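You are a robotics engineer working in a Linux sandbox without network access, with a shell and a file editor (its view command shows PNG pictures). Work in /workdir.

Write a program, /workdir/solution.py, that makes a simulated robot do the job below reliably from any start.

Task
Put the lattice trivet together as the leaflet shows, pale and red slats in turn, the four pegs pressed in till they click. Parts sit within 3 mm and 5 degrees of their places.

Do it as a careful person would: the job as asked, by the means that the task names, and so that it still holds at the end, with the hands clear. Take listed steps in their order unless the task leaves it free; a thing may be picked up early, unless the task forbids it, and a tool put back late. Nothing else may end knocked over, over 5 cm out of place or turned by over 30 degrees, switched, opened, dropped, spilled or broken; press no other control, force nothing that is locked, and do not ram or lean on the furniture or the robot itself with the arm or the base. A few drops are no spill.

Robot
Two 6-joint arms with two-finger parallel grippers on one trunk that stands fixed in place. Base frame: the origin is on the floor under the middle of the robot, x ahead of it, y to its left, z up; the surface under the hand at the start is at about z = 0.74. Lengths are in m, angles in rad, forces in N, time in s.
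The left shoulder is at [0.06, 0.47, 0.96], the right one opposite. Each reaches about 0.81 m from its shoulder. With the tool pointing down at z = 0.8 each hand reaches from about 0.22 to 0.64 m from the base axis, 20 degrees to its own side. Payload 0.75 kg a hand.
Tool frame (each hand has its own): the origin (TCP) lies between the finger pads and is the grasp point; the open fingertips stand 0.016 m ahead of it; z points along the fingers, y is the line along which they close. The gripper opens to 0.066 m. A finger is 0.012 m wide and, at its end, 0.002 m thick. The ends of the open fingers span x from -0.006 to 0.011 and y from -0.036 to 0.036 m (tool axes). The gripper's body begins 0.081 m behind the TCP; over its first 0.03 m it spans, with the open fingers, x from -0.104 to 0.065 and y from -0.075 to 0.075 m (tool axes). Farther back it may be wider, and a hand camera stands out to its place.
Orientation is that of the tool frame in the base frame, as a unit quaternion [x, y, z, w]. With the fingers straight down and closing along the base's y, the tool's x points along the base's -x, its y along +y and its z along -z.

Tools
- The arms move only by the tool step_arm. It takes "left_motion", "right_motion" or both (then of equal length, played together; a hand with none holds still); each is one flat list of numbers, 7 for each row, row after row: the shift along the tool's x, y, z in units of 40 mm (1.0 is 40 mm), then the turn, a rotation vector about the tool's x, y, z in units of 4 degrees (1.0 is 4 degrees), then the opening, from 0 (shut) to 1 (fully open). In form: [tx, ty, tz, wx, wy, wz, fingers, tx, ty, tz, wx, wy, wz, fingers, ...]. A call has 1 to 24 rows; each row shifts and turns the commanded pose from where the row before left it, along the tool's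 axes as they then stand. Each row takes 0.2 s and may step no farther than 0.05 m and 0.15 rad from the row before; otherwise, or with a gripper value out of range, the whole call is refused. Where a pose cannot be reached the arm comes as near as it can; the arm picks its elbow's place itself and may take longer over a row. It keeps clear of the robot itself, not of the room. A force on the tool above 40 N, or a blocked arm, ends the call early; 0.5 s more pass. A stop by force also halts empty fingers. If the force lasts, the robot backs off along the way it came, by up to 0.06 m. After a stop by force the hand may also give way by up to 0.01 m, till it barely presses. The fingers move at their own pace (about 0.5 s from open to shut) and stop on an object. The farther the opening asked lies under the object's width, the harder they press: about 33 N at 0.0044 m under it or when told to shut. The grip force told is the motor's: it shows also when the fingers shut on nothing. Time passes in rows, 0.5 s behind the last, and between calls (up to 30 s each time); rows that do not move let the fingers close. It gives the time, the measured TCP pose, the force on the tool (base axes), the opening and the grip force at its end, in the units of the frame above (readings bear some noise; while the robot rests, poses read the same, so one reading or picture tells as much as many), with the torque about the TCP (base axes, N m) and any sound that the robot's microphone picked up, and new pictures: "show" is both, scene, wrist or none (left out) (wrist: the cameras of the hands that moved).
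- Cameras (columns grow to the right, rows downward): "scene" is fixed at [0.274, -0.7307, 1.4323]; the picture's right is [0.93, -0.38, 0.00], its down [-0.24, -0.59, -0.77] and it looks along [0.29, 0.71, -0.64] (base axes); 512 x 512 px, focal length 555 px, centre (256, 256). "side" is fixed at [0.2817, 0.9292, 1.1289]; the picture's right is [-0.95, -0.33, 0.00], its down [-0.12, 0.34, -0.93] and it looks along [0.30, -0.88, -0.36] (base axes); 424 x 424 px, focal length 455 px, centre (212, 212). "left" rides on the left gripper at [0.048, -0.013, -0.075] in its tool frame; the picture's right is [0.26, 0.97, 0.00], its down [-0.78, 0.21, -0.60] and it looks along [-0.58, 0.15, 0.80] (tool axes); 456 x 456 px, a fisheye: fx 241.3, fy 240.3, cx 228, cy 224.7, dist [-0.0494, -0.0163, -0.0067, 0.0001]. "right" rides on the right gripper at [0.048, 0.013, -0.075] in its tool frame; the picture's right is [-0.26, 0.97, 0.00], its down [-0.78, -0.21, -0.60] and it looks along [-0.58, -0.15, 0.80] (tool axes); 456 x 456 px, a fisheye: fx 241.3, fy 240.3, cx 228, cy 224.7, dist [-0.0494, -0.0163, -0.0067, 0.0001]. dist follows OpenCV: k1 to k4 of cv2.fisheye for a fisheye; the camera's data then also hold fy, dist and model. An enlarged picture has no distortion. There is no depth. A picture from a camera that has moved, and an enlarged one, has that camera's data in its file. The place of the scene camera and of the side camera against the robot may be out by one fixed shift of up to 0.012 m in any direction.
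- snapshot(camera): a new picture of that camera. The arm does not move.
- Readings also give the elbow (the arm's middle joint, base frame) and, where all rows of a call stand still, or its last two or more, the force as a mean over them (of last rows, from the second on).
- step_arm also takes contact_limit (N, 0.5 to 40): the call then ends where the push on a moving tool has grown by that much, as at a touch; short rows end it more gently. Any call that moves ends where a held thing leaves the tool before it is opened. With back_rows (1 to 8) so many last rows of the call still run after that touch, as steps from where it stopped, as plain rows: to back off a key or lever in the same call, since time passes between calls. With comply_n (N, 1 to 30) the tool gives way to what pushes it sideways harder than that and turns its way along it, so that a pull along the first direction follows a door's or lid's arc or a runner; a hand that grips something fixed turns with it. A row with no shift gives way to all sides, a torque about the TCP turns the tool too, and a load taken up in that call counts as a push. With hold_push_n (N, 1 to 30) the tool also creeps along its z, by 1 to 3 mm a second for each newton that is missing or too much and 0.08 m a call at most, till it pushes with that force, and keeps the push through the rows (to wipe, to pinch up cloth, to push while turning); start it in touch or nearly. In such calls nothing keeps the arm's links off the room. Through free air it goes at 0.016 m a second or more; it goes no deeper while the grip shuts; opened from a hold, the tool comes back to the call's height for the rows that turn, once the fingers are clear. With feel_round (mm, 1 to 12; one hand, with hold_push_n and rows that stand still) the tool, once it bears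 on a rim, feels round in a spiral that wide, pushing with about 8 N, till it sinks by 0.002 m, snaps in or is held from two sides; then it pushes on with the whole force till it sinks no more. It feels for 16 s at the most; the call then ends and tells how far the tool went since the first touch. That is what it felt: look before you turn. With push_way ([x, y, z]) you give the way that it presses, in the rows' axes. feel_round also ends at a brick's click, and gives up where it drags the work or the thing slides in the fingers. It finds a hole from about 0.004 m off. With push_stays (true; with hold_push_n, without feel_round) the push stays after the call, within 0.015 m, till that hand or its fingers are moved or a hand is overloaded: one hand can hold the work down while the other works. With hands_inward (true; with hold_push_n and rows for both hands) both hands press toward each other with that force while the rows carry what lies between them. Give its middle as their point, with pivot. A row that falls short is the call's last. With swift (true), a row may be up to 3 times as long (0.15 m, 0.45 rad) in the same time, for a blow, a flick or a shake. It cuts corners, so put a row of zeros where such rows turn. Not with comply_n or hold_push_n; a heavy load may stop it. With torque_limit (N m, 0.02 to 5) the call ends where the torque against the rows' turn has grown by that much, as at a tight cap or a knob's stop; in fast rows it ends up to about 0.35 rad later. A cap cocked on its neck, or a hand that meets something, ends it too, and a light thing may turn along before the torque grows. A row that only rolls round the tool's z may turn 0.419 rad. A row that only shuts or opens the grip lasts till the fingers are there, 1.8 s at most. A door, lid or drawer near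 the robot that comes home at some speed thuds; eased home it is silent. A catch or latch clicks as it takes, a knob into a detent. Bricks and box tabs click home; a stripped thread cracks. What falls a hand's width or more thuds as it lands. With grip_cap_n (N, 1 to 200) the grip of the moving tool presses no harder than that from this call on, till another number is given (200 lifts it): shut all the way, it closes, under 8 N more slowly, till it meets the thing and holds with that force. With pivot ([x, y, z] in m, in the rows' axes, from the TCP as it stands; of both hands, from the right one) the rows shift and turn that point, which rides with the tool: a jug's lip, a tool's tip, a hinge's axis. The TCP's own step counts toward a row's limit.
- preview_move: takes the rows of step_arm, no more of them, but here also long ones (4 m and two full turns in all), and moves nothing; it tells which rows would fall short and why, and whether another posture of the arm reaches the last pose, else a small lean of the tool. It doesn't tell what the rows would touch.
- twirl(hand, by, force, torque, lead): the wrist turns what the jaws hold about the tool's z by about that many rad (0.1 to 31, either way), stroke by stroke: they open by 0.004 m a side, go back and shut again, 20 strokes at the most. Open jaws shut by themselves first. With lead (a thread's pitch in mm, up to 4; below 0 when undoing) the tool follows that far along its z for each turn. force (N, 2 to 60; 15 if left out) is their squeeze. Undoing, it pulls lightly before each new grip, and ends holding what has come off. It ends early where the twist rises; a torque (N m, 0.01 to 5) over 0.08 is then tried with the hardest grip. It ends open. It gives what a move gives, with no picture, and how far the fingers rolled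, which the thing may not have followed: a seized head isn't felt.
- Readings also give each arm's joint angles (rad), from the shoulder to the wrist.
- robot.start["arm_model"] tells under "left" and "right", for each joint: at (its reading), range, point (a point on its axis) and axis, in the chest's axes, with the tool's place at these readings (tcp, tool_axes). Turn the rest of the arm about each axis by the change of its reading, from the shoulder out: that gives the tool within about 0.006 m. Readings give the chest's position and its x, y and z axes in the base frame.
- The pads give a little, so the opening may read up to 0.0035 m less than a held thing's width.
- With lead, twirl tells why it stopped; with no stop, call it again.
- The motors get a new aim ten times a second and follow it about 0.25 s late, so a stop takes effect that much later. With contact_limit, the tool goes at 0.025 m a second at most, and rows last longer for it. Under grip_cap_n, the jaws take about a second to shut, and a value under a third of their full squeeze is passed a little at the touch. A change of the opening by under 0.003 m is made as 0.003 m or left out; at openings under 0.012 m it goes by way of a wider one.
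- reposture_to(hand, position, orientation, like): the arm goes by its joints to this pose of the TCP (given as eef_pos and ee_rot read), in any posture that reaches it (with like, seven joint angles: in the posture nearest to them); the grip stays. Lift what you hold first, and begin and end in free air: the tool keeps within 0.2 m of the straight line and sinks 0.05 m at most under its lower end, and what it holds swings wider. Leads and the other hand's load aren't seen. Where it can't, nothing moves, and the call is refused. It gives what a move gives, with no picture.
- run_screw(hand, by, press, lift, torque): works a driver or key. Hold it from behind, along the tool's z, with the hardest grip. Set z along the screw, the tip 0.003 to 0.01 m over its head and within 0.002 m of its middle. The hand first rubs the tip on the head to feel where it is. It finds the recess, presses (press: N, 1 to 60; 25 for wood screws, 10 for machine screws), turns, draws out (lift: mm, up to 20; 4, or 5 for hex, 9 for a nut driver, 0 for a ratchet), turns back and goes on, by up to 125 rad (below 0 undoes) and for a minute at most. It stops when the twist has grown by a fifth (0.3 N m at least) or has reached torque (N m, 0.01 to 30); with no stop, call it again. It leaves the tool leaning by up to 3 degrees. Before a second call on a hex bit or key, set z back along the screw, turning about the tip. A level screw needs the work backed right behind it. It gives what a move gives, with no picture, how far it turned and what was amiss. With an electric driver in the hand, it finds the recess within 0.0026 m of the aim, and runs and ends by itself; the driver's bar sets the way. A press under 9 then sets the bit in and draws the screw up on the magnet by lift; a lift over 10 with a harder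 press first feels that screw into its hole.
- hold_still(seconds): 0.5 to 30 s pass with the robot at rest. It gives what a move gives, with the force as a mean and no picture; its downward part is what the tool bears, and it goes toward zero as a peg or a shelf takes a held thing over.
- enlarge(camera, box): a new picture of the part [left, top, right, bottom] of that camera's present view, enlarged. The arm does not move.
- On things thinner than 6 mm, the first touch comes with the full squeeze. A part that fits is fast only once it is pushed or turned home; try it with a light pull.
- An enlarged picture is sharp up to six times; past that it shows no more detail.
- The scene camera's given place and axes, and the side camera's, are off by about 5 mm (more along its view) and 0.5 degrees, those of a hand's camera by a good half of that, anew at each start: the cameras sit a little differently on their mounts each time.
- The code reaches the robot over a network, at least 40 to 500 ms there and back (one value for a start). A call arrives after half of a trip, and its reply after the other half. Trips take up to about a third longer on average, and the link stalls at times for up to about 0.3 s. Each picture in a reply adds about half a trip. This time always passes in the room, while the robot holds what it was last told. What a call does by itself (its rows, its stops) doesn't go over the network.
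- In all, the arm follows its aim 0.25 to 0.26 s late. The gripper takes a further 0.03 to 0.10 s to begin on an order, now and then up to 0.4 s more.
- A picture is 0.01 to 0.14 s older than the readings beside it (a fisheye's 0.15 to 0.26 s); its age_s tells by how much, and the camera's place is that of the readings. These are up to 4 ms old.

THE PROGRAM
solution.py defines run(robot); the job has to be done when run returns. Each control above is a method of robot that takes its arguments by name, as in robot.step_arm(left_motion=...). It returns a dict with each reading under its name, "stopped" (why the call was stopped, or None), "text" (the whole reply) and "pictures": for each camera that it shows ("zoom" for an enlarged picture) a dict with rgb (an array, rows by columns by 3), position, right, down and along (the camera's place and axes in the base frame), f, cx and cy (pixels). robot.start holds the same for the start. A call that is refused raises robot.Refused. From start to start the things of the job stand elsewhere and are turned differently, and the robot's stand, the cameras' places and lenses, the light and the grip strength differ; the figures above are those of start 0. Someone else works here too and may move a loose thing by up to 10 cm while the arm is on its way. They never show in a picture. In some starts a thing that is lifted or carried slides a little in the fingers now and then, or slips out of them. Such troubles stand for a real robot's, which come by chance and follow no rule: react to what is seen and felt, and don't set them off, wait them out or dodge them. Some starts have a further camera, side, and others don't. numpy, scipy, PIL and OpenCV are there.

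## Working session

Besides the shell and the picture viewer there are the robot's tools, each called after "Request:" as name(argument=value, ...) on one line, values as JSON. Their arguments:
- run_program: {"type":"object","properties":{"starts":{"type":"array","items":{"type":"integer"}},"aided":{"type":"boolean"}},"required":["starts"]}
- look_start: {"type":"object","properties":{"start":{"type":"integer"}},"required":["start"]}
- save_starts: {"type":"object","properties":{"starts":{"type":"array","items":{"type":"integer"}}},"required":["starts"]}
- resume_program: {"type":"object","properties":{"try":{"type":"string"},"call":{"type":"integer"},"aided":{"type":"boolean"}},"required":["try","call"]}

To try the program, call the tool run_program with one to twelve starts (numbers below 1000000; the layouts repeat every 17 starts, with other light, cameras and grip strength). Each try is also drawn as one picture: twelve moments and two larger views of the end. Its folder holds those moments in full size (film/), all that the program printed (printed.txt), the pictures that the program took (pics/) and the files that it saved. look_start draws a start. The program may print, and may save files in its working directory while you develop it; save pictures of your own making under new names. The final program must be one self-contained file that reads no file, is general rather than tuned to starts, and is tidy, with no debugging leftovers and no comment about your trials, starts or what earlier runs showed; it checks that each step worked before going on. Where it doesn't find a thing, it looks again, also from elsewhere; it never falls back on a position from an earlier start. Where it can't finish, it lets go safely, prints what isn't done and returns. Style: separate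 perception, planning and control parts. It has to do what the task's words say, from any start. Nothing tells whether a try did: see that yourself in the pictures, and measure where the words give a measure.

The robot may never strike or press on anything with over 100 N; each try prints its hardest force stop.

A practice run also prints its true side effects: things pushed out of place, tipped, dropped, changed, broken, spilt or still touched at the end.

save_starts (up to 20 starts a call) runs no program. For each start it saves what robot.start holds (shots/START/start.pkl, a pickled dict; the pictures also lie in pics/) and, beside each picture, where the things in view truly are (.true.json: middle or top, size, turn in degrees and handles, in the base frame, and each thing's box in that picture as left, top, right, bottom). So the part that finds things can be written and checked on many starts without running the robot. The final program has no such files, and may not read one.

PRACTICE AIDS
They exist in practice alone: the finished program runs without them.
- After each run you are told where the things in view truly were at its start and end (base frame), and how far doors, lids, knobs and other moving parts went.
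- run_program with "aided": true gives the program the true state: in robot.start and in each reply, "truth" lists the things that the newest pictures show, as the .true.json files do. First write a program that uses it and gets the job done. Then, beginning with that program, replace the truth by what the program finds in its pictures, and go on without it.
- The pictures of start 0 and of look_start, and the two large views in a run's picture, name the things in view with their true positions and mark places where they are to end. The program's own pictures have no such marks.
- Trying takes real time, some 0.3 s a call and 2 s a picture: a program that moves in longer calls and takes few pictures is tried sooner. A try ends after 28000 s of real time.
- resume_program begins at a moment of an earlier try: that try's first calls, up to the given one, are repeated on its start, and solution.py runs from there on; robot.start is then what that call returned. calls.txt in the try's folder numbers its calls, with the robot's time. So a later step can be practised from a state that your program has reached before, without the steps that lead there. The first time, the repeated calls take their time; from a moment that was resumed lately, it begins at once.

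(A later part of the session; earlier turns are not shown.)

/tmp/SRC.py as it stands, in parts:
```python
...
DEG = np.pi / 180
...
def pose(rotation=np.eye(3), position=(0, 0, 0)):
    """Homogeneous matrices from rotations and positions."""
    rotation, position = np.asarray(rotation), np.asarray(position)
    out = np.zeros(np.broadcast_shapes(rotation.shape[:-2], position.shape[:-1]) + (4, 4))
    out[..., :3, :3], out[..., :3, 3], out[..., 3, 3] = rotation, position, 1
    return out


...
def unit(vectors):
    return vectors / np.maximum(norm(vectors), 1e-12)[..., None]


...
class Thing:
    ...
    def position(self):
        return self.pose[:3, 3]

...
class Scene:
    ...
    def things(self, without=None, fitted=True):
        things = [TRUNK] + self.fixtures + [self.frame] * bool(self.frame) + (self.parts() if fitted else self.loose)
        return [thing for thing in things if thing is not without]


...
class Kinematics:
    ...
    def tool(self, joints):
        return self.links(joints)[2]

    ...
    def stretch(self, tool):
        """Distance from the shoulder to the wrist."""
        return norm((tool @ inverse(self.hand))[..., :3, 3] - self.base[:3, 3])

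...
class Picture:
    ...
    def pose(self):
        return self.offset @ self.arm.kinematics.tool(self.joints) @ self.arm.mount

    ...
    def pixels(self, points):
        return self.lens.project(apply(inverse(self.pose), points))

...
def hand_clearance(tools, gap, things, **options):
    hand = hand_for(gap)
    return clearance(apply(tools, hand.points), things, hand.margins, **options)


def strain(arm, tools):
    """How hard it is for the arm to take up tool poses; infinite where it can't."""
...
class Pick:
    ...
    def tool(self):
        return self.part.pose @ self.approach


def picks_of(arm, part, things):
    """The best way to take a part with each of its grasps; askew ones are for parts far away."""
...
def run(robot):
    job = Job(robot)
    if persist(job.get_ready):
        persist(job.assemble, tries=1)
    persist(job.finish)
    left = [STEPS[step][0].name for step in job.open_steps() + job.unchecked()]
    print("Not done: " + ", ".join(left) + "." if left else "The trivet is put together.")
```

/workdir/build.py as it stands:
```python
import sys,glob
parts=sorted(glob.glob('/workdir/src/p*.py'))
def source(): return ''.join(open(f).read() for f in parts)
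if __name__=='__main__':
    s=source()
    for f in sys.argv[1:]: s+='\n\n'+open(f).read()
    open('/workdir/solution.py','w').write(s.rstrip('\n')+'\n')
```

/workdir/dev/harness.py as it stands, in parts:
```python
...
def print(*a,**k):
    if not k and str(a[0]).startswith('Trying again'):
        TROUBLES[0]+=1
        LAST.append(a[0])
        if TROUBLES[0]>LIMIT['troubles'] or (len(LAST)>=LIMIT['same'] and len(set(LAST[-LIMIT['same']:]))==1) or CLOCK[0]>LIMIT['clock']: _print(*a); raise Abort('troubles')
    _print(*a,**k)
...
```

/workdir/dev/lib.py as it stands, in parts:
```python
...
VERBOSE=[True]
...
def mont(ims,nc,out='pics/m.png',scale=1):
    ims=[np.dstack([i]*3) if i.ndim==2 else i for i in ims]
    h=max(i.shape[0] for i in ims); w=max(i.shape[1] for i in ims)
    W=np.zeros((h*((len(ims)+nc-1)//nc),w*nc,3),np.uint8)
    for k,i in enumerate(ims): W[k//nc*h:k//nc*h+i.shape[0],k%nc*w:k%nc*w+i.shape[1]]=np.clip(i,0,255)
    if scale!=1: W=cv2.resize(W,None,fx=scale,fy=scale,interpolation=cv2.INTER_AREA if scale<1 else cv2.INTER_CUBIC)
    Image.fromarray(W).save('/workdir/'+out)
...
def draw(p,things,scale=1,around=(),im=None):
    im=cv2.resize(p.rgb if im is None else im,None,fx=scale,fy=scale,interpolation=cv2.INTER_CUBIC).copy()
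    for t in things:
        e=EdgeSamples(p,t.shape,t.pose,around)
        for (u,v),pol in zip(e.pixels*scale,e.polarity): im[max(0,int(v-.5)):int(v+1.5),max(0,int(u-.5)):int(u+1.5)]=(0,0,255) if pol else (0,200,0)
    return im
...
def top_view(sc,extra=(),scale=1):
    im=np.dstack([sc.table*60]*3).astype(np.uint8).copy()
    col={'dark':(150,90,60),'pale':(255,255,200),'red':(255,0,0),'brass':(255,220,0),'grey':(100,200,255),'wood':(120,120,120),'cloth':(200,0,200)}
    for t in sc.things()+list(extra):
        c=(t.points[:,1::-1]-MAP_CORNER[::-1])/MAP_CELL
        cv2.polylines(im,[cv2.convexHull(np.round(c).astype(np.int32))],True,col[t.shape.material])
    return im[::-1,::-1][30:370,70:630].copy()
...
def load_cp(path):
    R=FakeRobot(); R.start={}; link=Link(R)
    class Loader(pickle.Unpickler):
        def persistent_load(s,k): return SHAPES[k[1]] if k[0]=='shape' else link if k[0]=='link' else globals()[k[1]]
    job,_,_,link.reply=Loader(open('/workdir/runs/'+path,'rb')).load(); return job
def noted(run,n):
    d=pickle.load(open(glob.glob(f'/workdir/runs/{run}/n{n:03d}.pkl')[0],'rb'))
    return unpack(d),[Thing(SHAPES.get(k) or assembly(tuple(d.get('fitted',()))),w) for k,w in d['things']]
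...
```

View /workdir/pics/m.png

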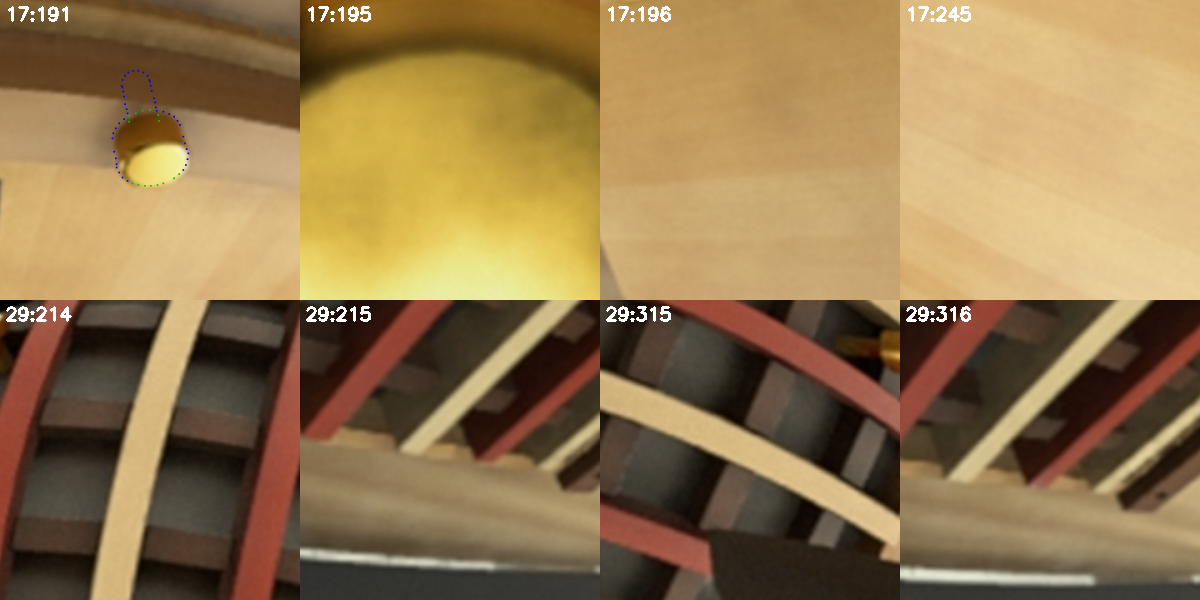

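```bash
cd /workdir/dev; cat > zp.py <<'E'
from lib import *
# zp.py RUN x,y,z =half n n ... : crops about a point
ims=[]; half=45
for a in sys.argv[1:]:
    if a.startswith('='): half=int(a[1:]); continue
    if '_' in a: run=a; continue
    if ',' in a: spot=np.array([float(x) for x in a.split(',')])/1000; continue
    raw=a.endswith('r'); n=int(a.rstrip('r')); p,T=noted(run,n)
    k=330//(2*half)+1; im=draw(p,[] if raw else T,k)
    c=p.pixels(spot[None])[0]; u,v=(np.clip(c,half,456-half)*k).astype(int); h=half*k
    im=cv2.resize(im[v-h:v+h,u-h:u+h],(300,300),interpolation=cv2.INTER_AREA); cv2.putText(im,run.split('start')[1]+':'+str(n),(5,20),0,.6,(255,255,255),2); ims.append(im)
mont(ims,min(4,len(ims)))
E
grep -E "search" ../runs/044_start30/notes.txt | tail -12 | cut -c1-130 | sed 's/array//'; python3 zp.py 044_start17 420,259,768 196 244 245 259 044_start29 364,25,763 214 215 315 316 044_start30 333,22,762 $(grep -E "search \[3[0-6]" ../runs/044_start30/notes.txt | tail -4 | sed 's/.*\[n\([0-9]*\)\].*/\1/')
```

```text
#1002 [n240] search [326.3  19.6 760. ] 0.045 []
#1002 [n241] search [326.3  19.6 760. ] 0.045 []
#1087 [n268] search [244.2  25.6 760. ] 0.045 []
#1087 [n269] search [244.2  25.6 760. ] 0.045 []
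#1093 [n270] search [256.5  40.9 760. ] 0.045 []
#1093 [n271] search [256.5  40.9 760. ] 0.045 []
#1137 [n285] search [337.2  32.5 760. ] 0.045 [('peg', ([336.,  33., 757.]), 114, 0.53, 0.55)]
#1137 [n286] search [337.2  32.5 760. ] 0.045 [('peg', ([336.,  33., 757.]), 114, 0.53, 0.55)]
#1152 [n287] search [332.6  21.3 760. ] 0.050 []
#1152 [n288] search [332.6  21.3 760. ] 0.050 []
#1158 [n289] search [332.6  21.3 760. ] 0.140 []
#1158 [n290] search [332.6  21.3 760. ] 0.140 []
```

View /workdir/pics/m.png

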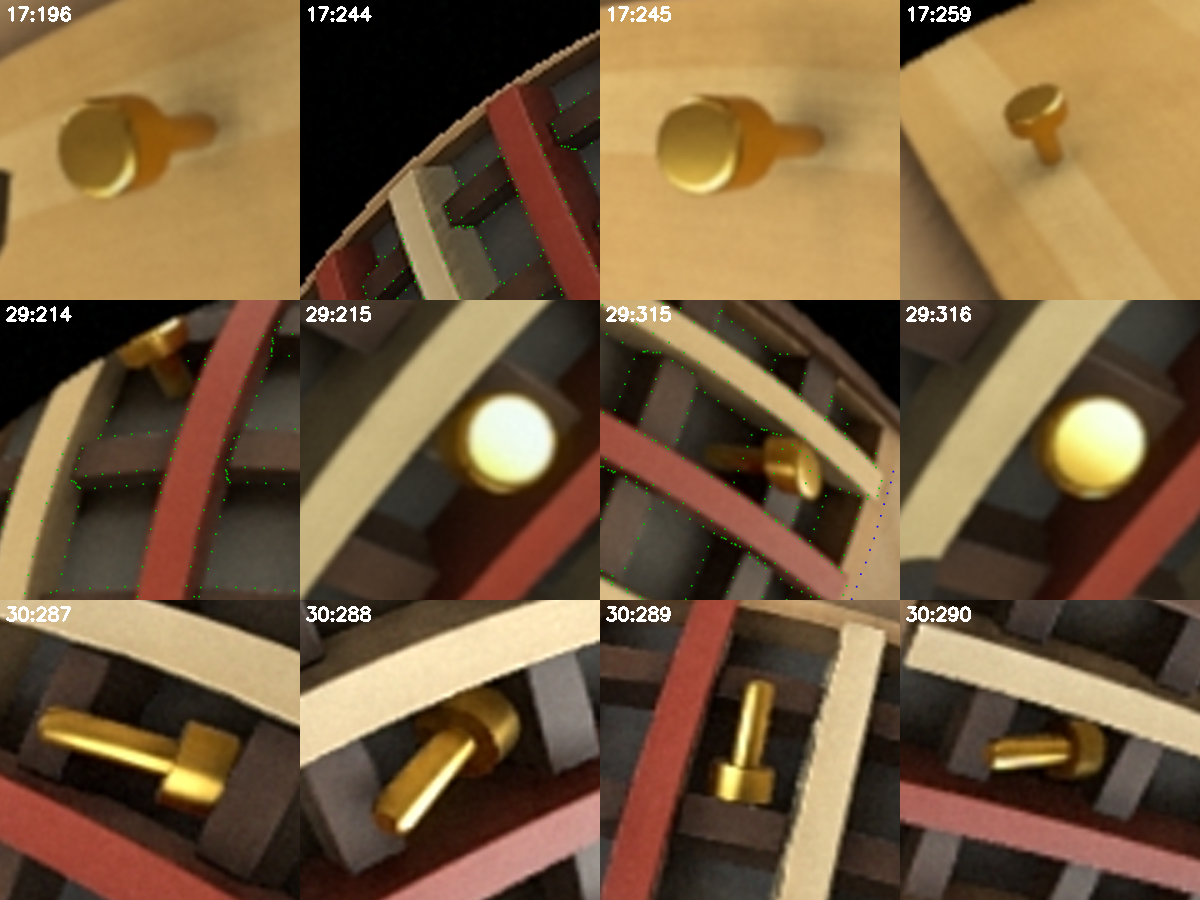

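```bash
cd /workdir; f(){ echo "== $1"; awk -v a=$2 -v b=$3 '{n=substr($1,2)+0} n>=a && n<=b' runs/044_start$1/notes.txt | grep -vE "  ease|checkpoint|drags|boards|hole |over |align" | sed 's/array//g; s/np.float64//g' | uniq -s 14 | cut -c1-165; }; f 29 670 679; grep -nE "TROUBLE" runs/044_start30/notes.txt | head -4 | cut -c1-60; f 30 690 850 | grep -E "PICK|TROUBLE|handover|offer|close_on|gap|load|reply|search"
```

```text
== 29
#670 [n151] offer 0.500 0.794 0.263 [ 0.5  2.2 -0.4  0.4  0.3 -2.2]
#673  close_on [-3.2 -3.7 -0.9 -1.5  1.  -0.2] None
#674  gap 0.019
#679 [n152] load 0.481 0.392 [  4.2 -47.6  -0.9   1.1  -0.1   0.1] 0.000
451:#698  TROUBLE the fingers missed their hold 
453:#699  TROUBLE the right arm was stopped on its way: stop
455:#700  TROUBLE the right arm was stopped on its way: stop
522:#853  TROUBLE no peg is in sight 
#692 [n152] offer 0.235 0.446 0.356 [ 8.8 11.1 -0.1  9.6 -4.  -1.1]
#694     reply ['stopped in row 10 (left hand): the held thing left the tool; the commanded pose is now the measured one']
#695     reply ['stopped in row 16 (right hand): touch (hand on the other arm)']
#695  close_on [ 16.2   9.7   7.5   5.2   5.3 -12.4] stopped in row 16 (right hand): the force on the tool changed by as much as was asked (hand on the other arm); t
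#698  TROUBLE the fingers missed their hold 
#699     reply ['stopped in row 4 (right hand): the force on the tool passed its limit at 40 N (the readings are from after the stop) (hand on the other arm); the co
#699  TROUBLE the right arm was stopped on its way: stopped in row 4 (right hand): the force on the tool passed its limit at 40 N (the readings are from after the st
#700     reply ['stopped in row 6 (right hand): the force on the tool passed its limit at 40 N (the readings are from after the stop) (hand on the other arm); the co
#700  TROUBLE the right arm was stopped on its way: stopped in row 6 (right hand): the force on the tool passed its limit at 40 N (the readings are from after the st
#710 [n153] search [374.1 -28.  760. ] 0.050 []
#717 [n155] search [374.1 -28.  760. ] 0.140 []
#763 [n170] search [541.3 425.4 760. ] 0.045 [('peg', ([541., 424., 749.]), 81, 0.76, 0.7)]
#769 [n172] search [341.1  40.6 760. ] 0.045 []
#784 [n174] search [549.5 439.4 760. ] 0.050 [('peg', ([535., 432., 752.]), 76, 0.87, 0.83)]
#791 [n176] search [549.5 439.4 760. ] 0.140 [('peg', ([535., 431., 751.]), 76, 0.85, 0.79), ('peg', ([438., 403., 746.]), 176, 0.81, 0.64)]
#797 [n178] search [534.7 431.3 760. ] 0.045 [('peg', ([535., 432., 751.]), 79, 0.81, 0.76)]
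#797  PICK peg left [534.6 431.6 750.8] 1.237 0.018 0.018 23.822 [ 2.5 -0.  13. ]
#803  close_on [ 0.4 -1.2  0.3 -0.4 -0.1 -1.9] None
#804  gap 0.017
#806 [n181] load 0.721 0.645 [ -3.7 -19.6   6.4  -0.1   0.2   1.3] 0.017
#811 [n183] load 0.920 0.636 [ 1.3 17.4 -2.1 -0.6  0.1  1.7] 0.017
#833     reply ['stopped in row 4 (right hand): touch']
#836     reply ['heard: snap']
```

```bash
cd /workdir; sed -n '/^def plan_handover/,/^    later = /p' src/p4_plan.py; grep -hE "handover [0-9i]|TROUBLE no way" runs/044_start*/notes.txt | wc -l; for s in 17 32; do grep -E -B9 "TROUBLE no way" runs/044_start$s/notes.txt | grep -E "PICK|load|closely|handover" | cut -c1-130; done
```

```text
def plan_handover(giver, taker, load, width, scene, onward, twice=True):
    """The cost from here on, the giver's pose, and the taker's grasp and its width."""
    shape, grasps = load.shape, grasps_of(load.shape)
    takes = (shape.symmetries[::1 + (shape is PEG), None] @ grasps.poses).reshape(-1, 4, 4)
    kinds = np.arange(len(takes)) % len(grasps.poses)
    later = np.minimum(onward[taker], onward[giver].min() + HANDOVER_COST if twice else np.inf)
55
#350  PICK pale slat right [ 758.3 -326.4  744.9] 4.767 0.032 0.032 40.463 [-5.2 22.5 23.4]
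#359 [n074] load 0.817 0.438 [  2.2 -19.   -4.   -0.2  -0.1   0.2] 0.031
#359  handover inf None
#880  PICK peg left [517.8 397.2 782.9] 0.959 0.018 0.018 2.125 [ 2.5 -0.  13. ]
#889 [n194] load 0.900 0.440 [-0.3 36.2 -0.1 -1.4  0.2 -0.3] 0.017
#890 [n195] closely 0.783 0.453 [ 1.  43.4 -0.  -1.6  0.3 -0.5]
#890  handover inf None
#801  PICK peg left [568.3 399.4 784. ] 0.852 0.018 0.018 1.407 [ 2.5 -0.  13. ]
#810 [n179] load 0.905 0.431 [-3.1 23.4 -0.1 -0.1  0.  -1.4] 0.016
#811 [n180] closely 0.896 0.438 [-5.4 26.1 -0.  -0.4  0.  -1.1]
#811  handover inf None
#900  PICK peg left [716.1 393.2 761.5] 5.564 0.018 0.025 22.566 [ 2.5 -0.   9. ]
#910 [n207] load 0.460 0.566 [  0.4 496.7  -1.8  -0.9  -0.2  10.8] 0.021
#911 [n208] closely 0.238 0.629 [  2.7 480.8  -8.3   0.   -0.2  10.3]
#911  handover inf None
```

```bash
cd /workdir; f(){ echo "== $1"; awk -v a=$2 -v b=$3 '{n=substr($1,2)+0} n>=a && n<=b' runs/044_start$1/notes.txt | grep -vE "  ease|checkpoint|drags|boards|hole |over |align" | sed 's/array//g; s/np.float64//g' | uniq -s 14 | cut -c1-150; }; f 30 665 692 | grep -E "PICK|handover|load|closely|gap"; f 29 645 662 | grep -E "PICK|handover|load|closely|gap"; cd dev; python3 - <<'E'
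from lib import *
ims=[]
for run,n,h in (('044_start29',149,110),('044_start29',151,110),('044_start29',152,110),('044_start29',163,110),('044_start30',148,110),('044_start30',150,110),('044_start30',151,228),('044_start30',152,130)):
    p,T=noted(run,n); k=2; im=draw(p,T,k); c=p.pixels(T[0].position[None])[0]; H=im.shape[0]//k; h=min(h,H//2); u,v=(np.clip(c,h,H-h)*k).astype(int)
    im=cv2.resize(im[v-h*k:v+h*k,u-h*k:u+h*k],(300,300),interpolation=cv2.INTER_AREA); cv2.putText(im,run[-2:]+':'+str(n),(5,20),0,.6,(255,255,255),2); ims.append(im)
mont(ims,4)
E
```

```text
#672  PICK peg left [682.2 400.4 762.1] 4.216 0.018 0.034 28.230 [ 2.5 -0.   9. ]
#680  gap 0.019
#682 [n148] load 0.477 0.613 [  0.1 443.7  -4.3   3.3  -0.3   6.3] 0.019
#683 [n149] closely 0.396 0.655 [  0.3 467.6  -5.8   3.8  -0.5   5.2]
#687 [n150] load 0.571 0.566 [ -0.3 816.1  -1.8   0.3  -0.1  12. ] 0.018
#688 [n151] closely 0.422 0.576 [ -0.2 804.4  -2.4   0.   -0.4  12.2]
#652  PICK peg left [717.3 307.5 760. ] 0.914 0.018 0.018 42.555 [ 2.5 -0.   9. ]
#659  gap 0.016
#661 [n147] load 0.914 0.472 [-1.6  8.9 -2.9  1.2  0.1  0.7] 0.016
#662 [n148] closely 0.859 0.428 [-3.8  6.6 -6.7  1.2  0.3  0.6]
```

View /workdir/pics/m.png

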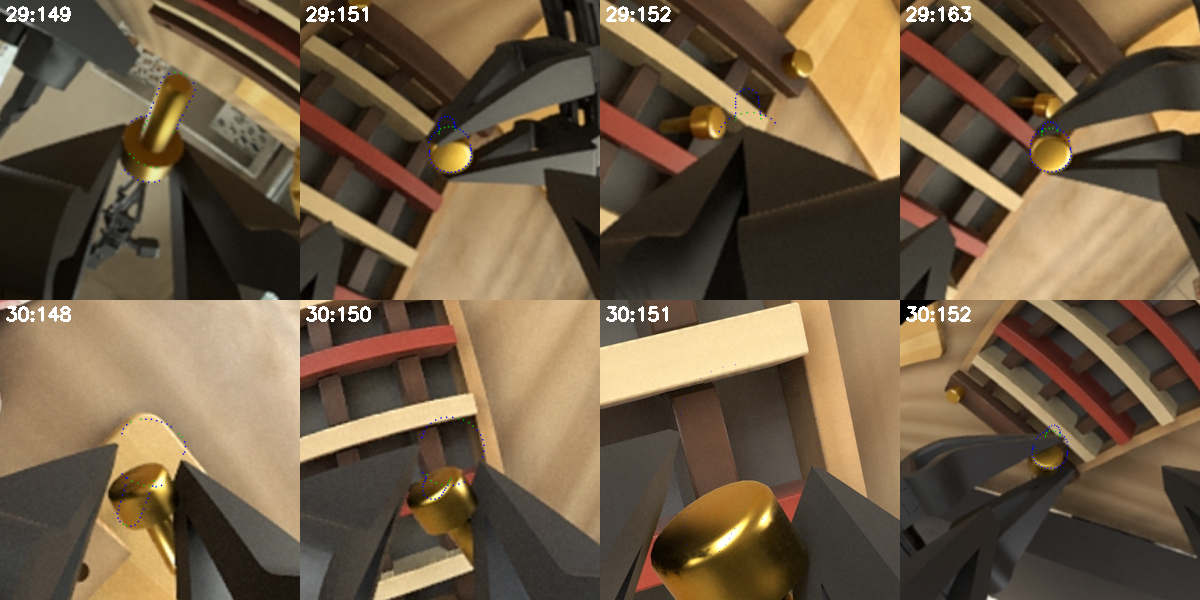

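```bash
cd /workdir; f(){ echo "== $1"; awk -v a=$2 -v b=$3 '{n=substr($1,2)+0} n>=a && n<=b' runs/044_start$1/notes.txt | grep -vE "  ease|checkpoint|drags|boards|hole |over |align|push|  frame|\] frame|aim|locate|survey" | sed 's/array//g; s/np.float64//g; s/\[n[0-9]*\] search/search/' | uniq -s 6 | cut -c1-160; }; grep -n "TROUBLE" runs/044_start24/notes.txt | cut -d: -f2 | cut -c1-50 | tr '\n' ' '; f 24 860 1130 | grep -vE "closely" | head -60
```

```text
#635  TROUBLE the end bar does not go into its pla #946  TROUBLE the peg does not click in  #983  TROUBLE the fingers missed their hold  #1066  TROUBLE the peg can't be gripped where it l #1112  TROUBLE the peg can't be gripped where it l #1118  TROUBLE the peg can't be gripped where it l #1124  TROUBLE the peg can't be gripped where it l #1130  TROUBLE the peg can't be gripped where it l == 24
#860  gap 0.016
#862 [n183] load 0.887 0.488 [ -2.9 -12.6  -6.6   0.2  -0.   -0.9] 0.016
#867 [n185] load 0.755 0.491 [  2.  -19.5   4.4  -0.2  -0.2   0.6] 0.016
#871 [n187] offer 0.768 0.876 0.340 [-0.8  2.4  0.1  0.5  0.5 -0.2]
#874  close_on [-2.1 -2.9  1.7 -0.7  1.2 -0.7] None
#875  gap 0.016
#881 [n188] load 0.884 0.450 [ 0.9 -8.2 -0.   1.5 -0.2  1.2] 0.016
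#882  fit peg 12 0.001 right 6.451
#885 [n190] load 0.830 0.411 [   1.4 -491.7   -2.3    9.6    0.9   -5.9] 0.016
#896  bar [ 1.   0.7 -4.5] [-0.7 -0.8  2.4]
#899  probe [ 0.8 -0.5  7.4] [0. 0. 0.] [2.2 2.4 4.9]
#901  probe [-0.8 -1.   6.2] [0. 0. 0.] [7.8 4.2 0.7]
#905  probe [ 2.7 -1.3  4.3] [2.8 0.  0. ] [2.8 2.9 7.7]
#912  press right 0.157
#915     reply ['stopped in row 7 (right hand): touch']
#915  touch [ 1.6  1.2 14.7] [-0.3  0.9  2.3]
#930  press right 0.164
#933     reply ['stopped in row 5 (right hand): touch']
#933  touch [ 1.2  0.7 15. ] [3.8 2.9 3.2]
#946  TROUBLE the peg does not click in 
#952 search [ 495.  -176.7  760. ] 0.050 []
#958 search [ 495.  -176.7  760. ] 0.140 []
#965 [n201] seat 9 0.619 0.866 [ 53.4  -5.1 -33.5   0.9  -4.   -0.6]
#965 [n202] seat 9 0.619 0.866 [ 53.4  -5.1 -33.5   0.9  -4.   -0.6]
#973 search [739.8 300.9 760. ] 0.045 [('peg', ([739., 300., 751.]), 77, 0.61, 0.7)]
#973  PICK peg left [739.3 300.  751.3] 10.748 0.018 0.034 37.775 [ 2.5 -0.  13. ]
#977 [n205] pick peg 0.626 0.761 0.823 [ 3.5 -9.2 -0.7  0.9  0.2  0.2]
#980  close_on [-0.7  4.3 -3.7  3.2  2.9 -4.2] None
#983  TROUBLE the fingers missed their hold 
#989 search [739.2 299.5 760. ] 0.050 [('peg', ([739., 300., 751.]), 78, 0.59, 0.76)]
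#996 search [739.2 299.5 760. ] 0.140 [('peg', ([739., 300., 751.]), 77, 0.65, 0.74), ('peg', ([654., 303., 750.]), 75, 0.5, 0.77)]
#1002 search [654.  302.9 760. ] 0.045 []
#1009 search [739.3 300.3 760. ] 0.045 [('peg', ([739., 300., 750.]), 79, 0.55, 0.69)]
#1009  SLIDE peg left [739.4 299.8 749.5] [ 7.6 43.3  0. ]
#1014  slide [-2.1  2.  -1.2] [ 7.8 -1.   8.4]
#1015  slide [-1.   0.7 -0.9] [-0.4  1.2  9.8]
#1017  slid [-2.5 -3.1 -5.7] [11.2 -3.4 -1.6]
#1026 search [743.2 321.5 760. ] 0.050 [('peg', ([747., 295., 752.]), 74, 0.59, 0.74)]
#1032 search [743.2 321.5 760. ] 0.140 [('peg', ([747., 295., 751.]), 78, 0.67, 0.73)]
#1038 search [747.3 295.5 760. ] 0.045 [('peg', ([748., 295., 751.]), 79, 0.58, 0.75)]
#1038  SLIDE peg left [747.8 295.3 750.5] [ 8.6 22.4  0. ]
#1043  slide [ -7.8   2.4 -11.6] [-0.7  0.3  1.2]
#1044  slide [ -1.5   1.5 -18.3] [-15.1   4.   13.3]
#1045  slid [ -2.1 -19.9 -18.6] [-15.9  -2.   10.7]
#1053 search [752.1 306.5 760. ] 0.050 [('peg', ([793., 292., 752.]), 77, 0.65, 0.76)]
#1060 search [752.1 306.5 760. ] 0.140 [('peg', ([793., 292., 751.]), 77, 0.77, 0.78), ('peg', ([650., 310., 750.]), 79, 0.45, 0.68)]
#1066 search [650.4 310.4 760. ] 0.045 [('peg', ([653., 310., 745.]), 175, 0.67, 0.56)]
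#1066  TROUBLE the peg can't be gripped where it lies 
#1104  found [('peg', 791, 292, 751, 78, 0.6)]
#1112 search [791.9 292.8 760. ] 0.045 [('peg', ([792., 291., 752.]), 79, 0.69, 0.79)]
#1112  TROUBLE the peg can't be gripped where it lies 
#1118 search [792.4 291.1 760. ] 0.045 [('peg', ([794., 292., 751.]), 78, 0.77, 0.78)]
#1118  TROUBLE the peg can't be gripped where it lies 
#1124 search [793.7 291.6 760. ] 0.045 [('peg', ([793., 291., 751.]), 78, 0.79, 0.81)]
#1124  TROUBLE the peg can't be gripped where it lies 
#1130 search [793.3 291.4 760. ] 0.045 [('peg', ([793., 291., 752.]), 77, 0.79, 0.8)]
#1130  TROUBLE the peg can't be gripped where it lies 
```

```bash
cd /workdir/dev; ls ../runs/044_start24/cp_* | sed 's/.*cp_//' | sort -n | tail -12 | tr '\n' ' '; sed -n '/^def top_view/,/^class/p' lib.py | head -12; cat > t52.py <<'E'
from lib import *
VERBOSE[0]=False
job=load_cp('044_start24/cp_965.pkl'); job=job[0] if isinstance(job,tuple) else job
sc=job.scene; arm=job.arms[0]
for p in sc.loose:
    print(p.position*1000,p.pose[:3,2],'radial',unit(p.position-arm.kinematics.shoulder))
    P=sorted(picks_of(arm,p,sc.things(without=p)),key=lambda k:k.cost)
    for k in P[:4]: print('  ',round(k.cost,2),k.width,round(k.span,3),round(np.arccos(-k.tool[2,2])/DEG),round(arm.kinematics.stretch(k.tool),3),strain(arm,k.tool[None]),hand_clearance(k.tool[None],k.span+.006,sc.things(without=p)))
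    P=sorted(picks_of(arm,p,[]),key=lambda k:k.cost)
    for k in P[:2]: print(' free',round(k.cost,2),k.width,round(k.span,3),round(np.arccos(-k.tool[2,2])/DEG),round(arm.kinematics.stretch(k.tool),3))
a=cv2.resize(top_view(sc),None,fx=1,fy=1); print(a.shape)
p,T=noted('044_start24',203); b=draw(p,T)
mont([cv2.resize(a,(456*a.shape[1]//a.shape[0],456)),b],2)
E
python3 t52.py
```

```text
786.pkl 825.pkl 839.pkl 846.pkl 908.pkl 958.pkl 965.pkl 996.pkl 1104.pkl 1112.pkl 1118.pkl 1124.pkl def top_view(sc,extra=(),scale=1):
    im=np.dstack([sc.table*60]*3).astype(np.uint8).copy()
    col={'dark':(150,90,60),'pale':(255,255,200),'red':(255,0,0),'brass':(255,220,0),'grey':(100,200,255),'wood':(120,120,120),'cloth':(200,0,200)}
    for t in sc.things()+list(extra):
        c=(t.points[:,1::-1]-MAP_CORNER[::-1])/MAP_CELL
        cv2.polylines(im,[cv2.convexHull(np.round(c).astype(np.int32))],True,col[t.shape.material])
    return im[::-1,::-1][30:370,70:630].copy()
SHAPES={s.name:s for s in (FRAME,RUNNER,PALE_SLAT,RED_SLAT,END_BAR,PEG,BOARD,HOLDER,LEAFLET)}
class FakeArm:
[739.75 300.93 749.17] [-0.69 -0.7   0.18] radial [ 0.93 -0.23 -0.29]
 free 3.92 0.018 0.034 55 0.567
 free 4.06 0.018 0.034 55 0.566
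(340, 560, 3)
```

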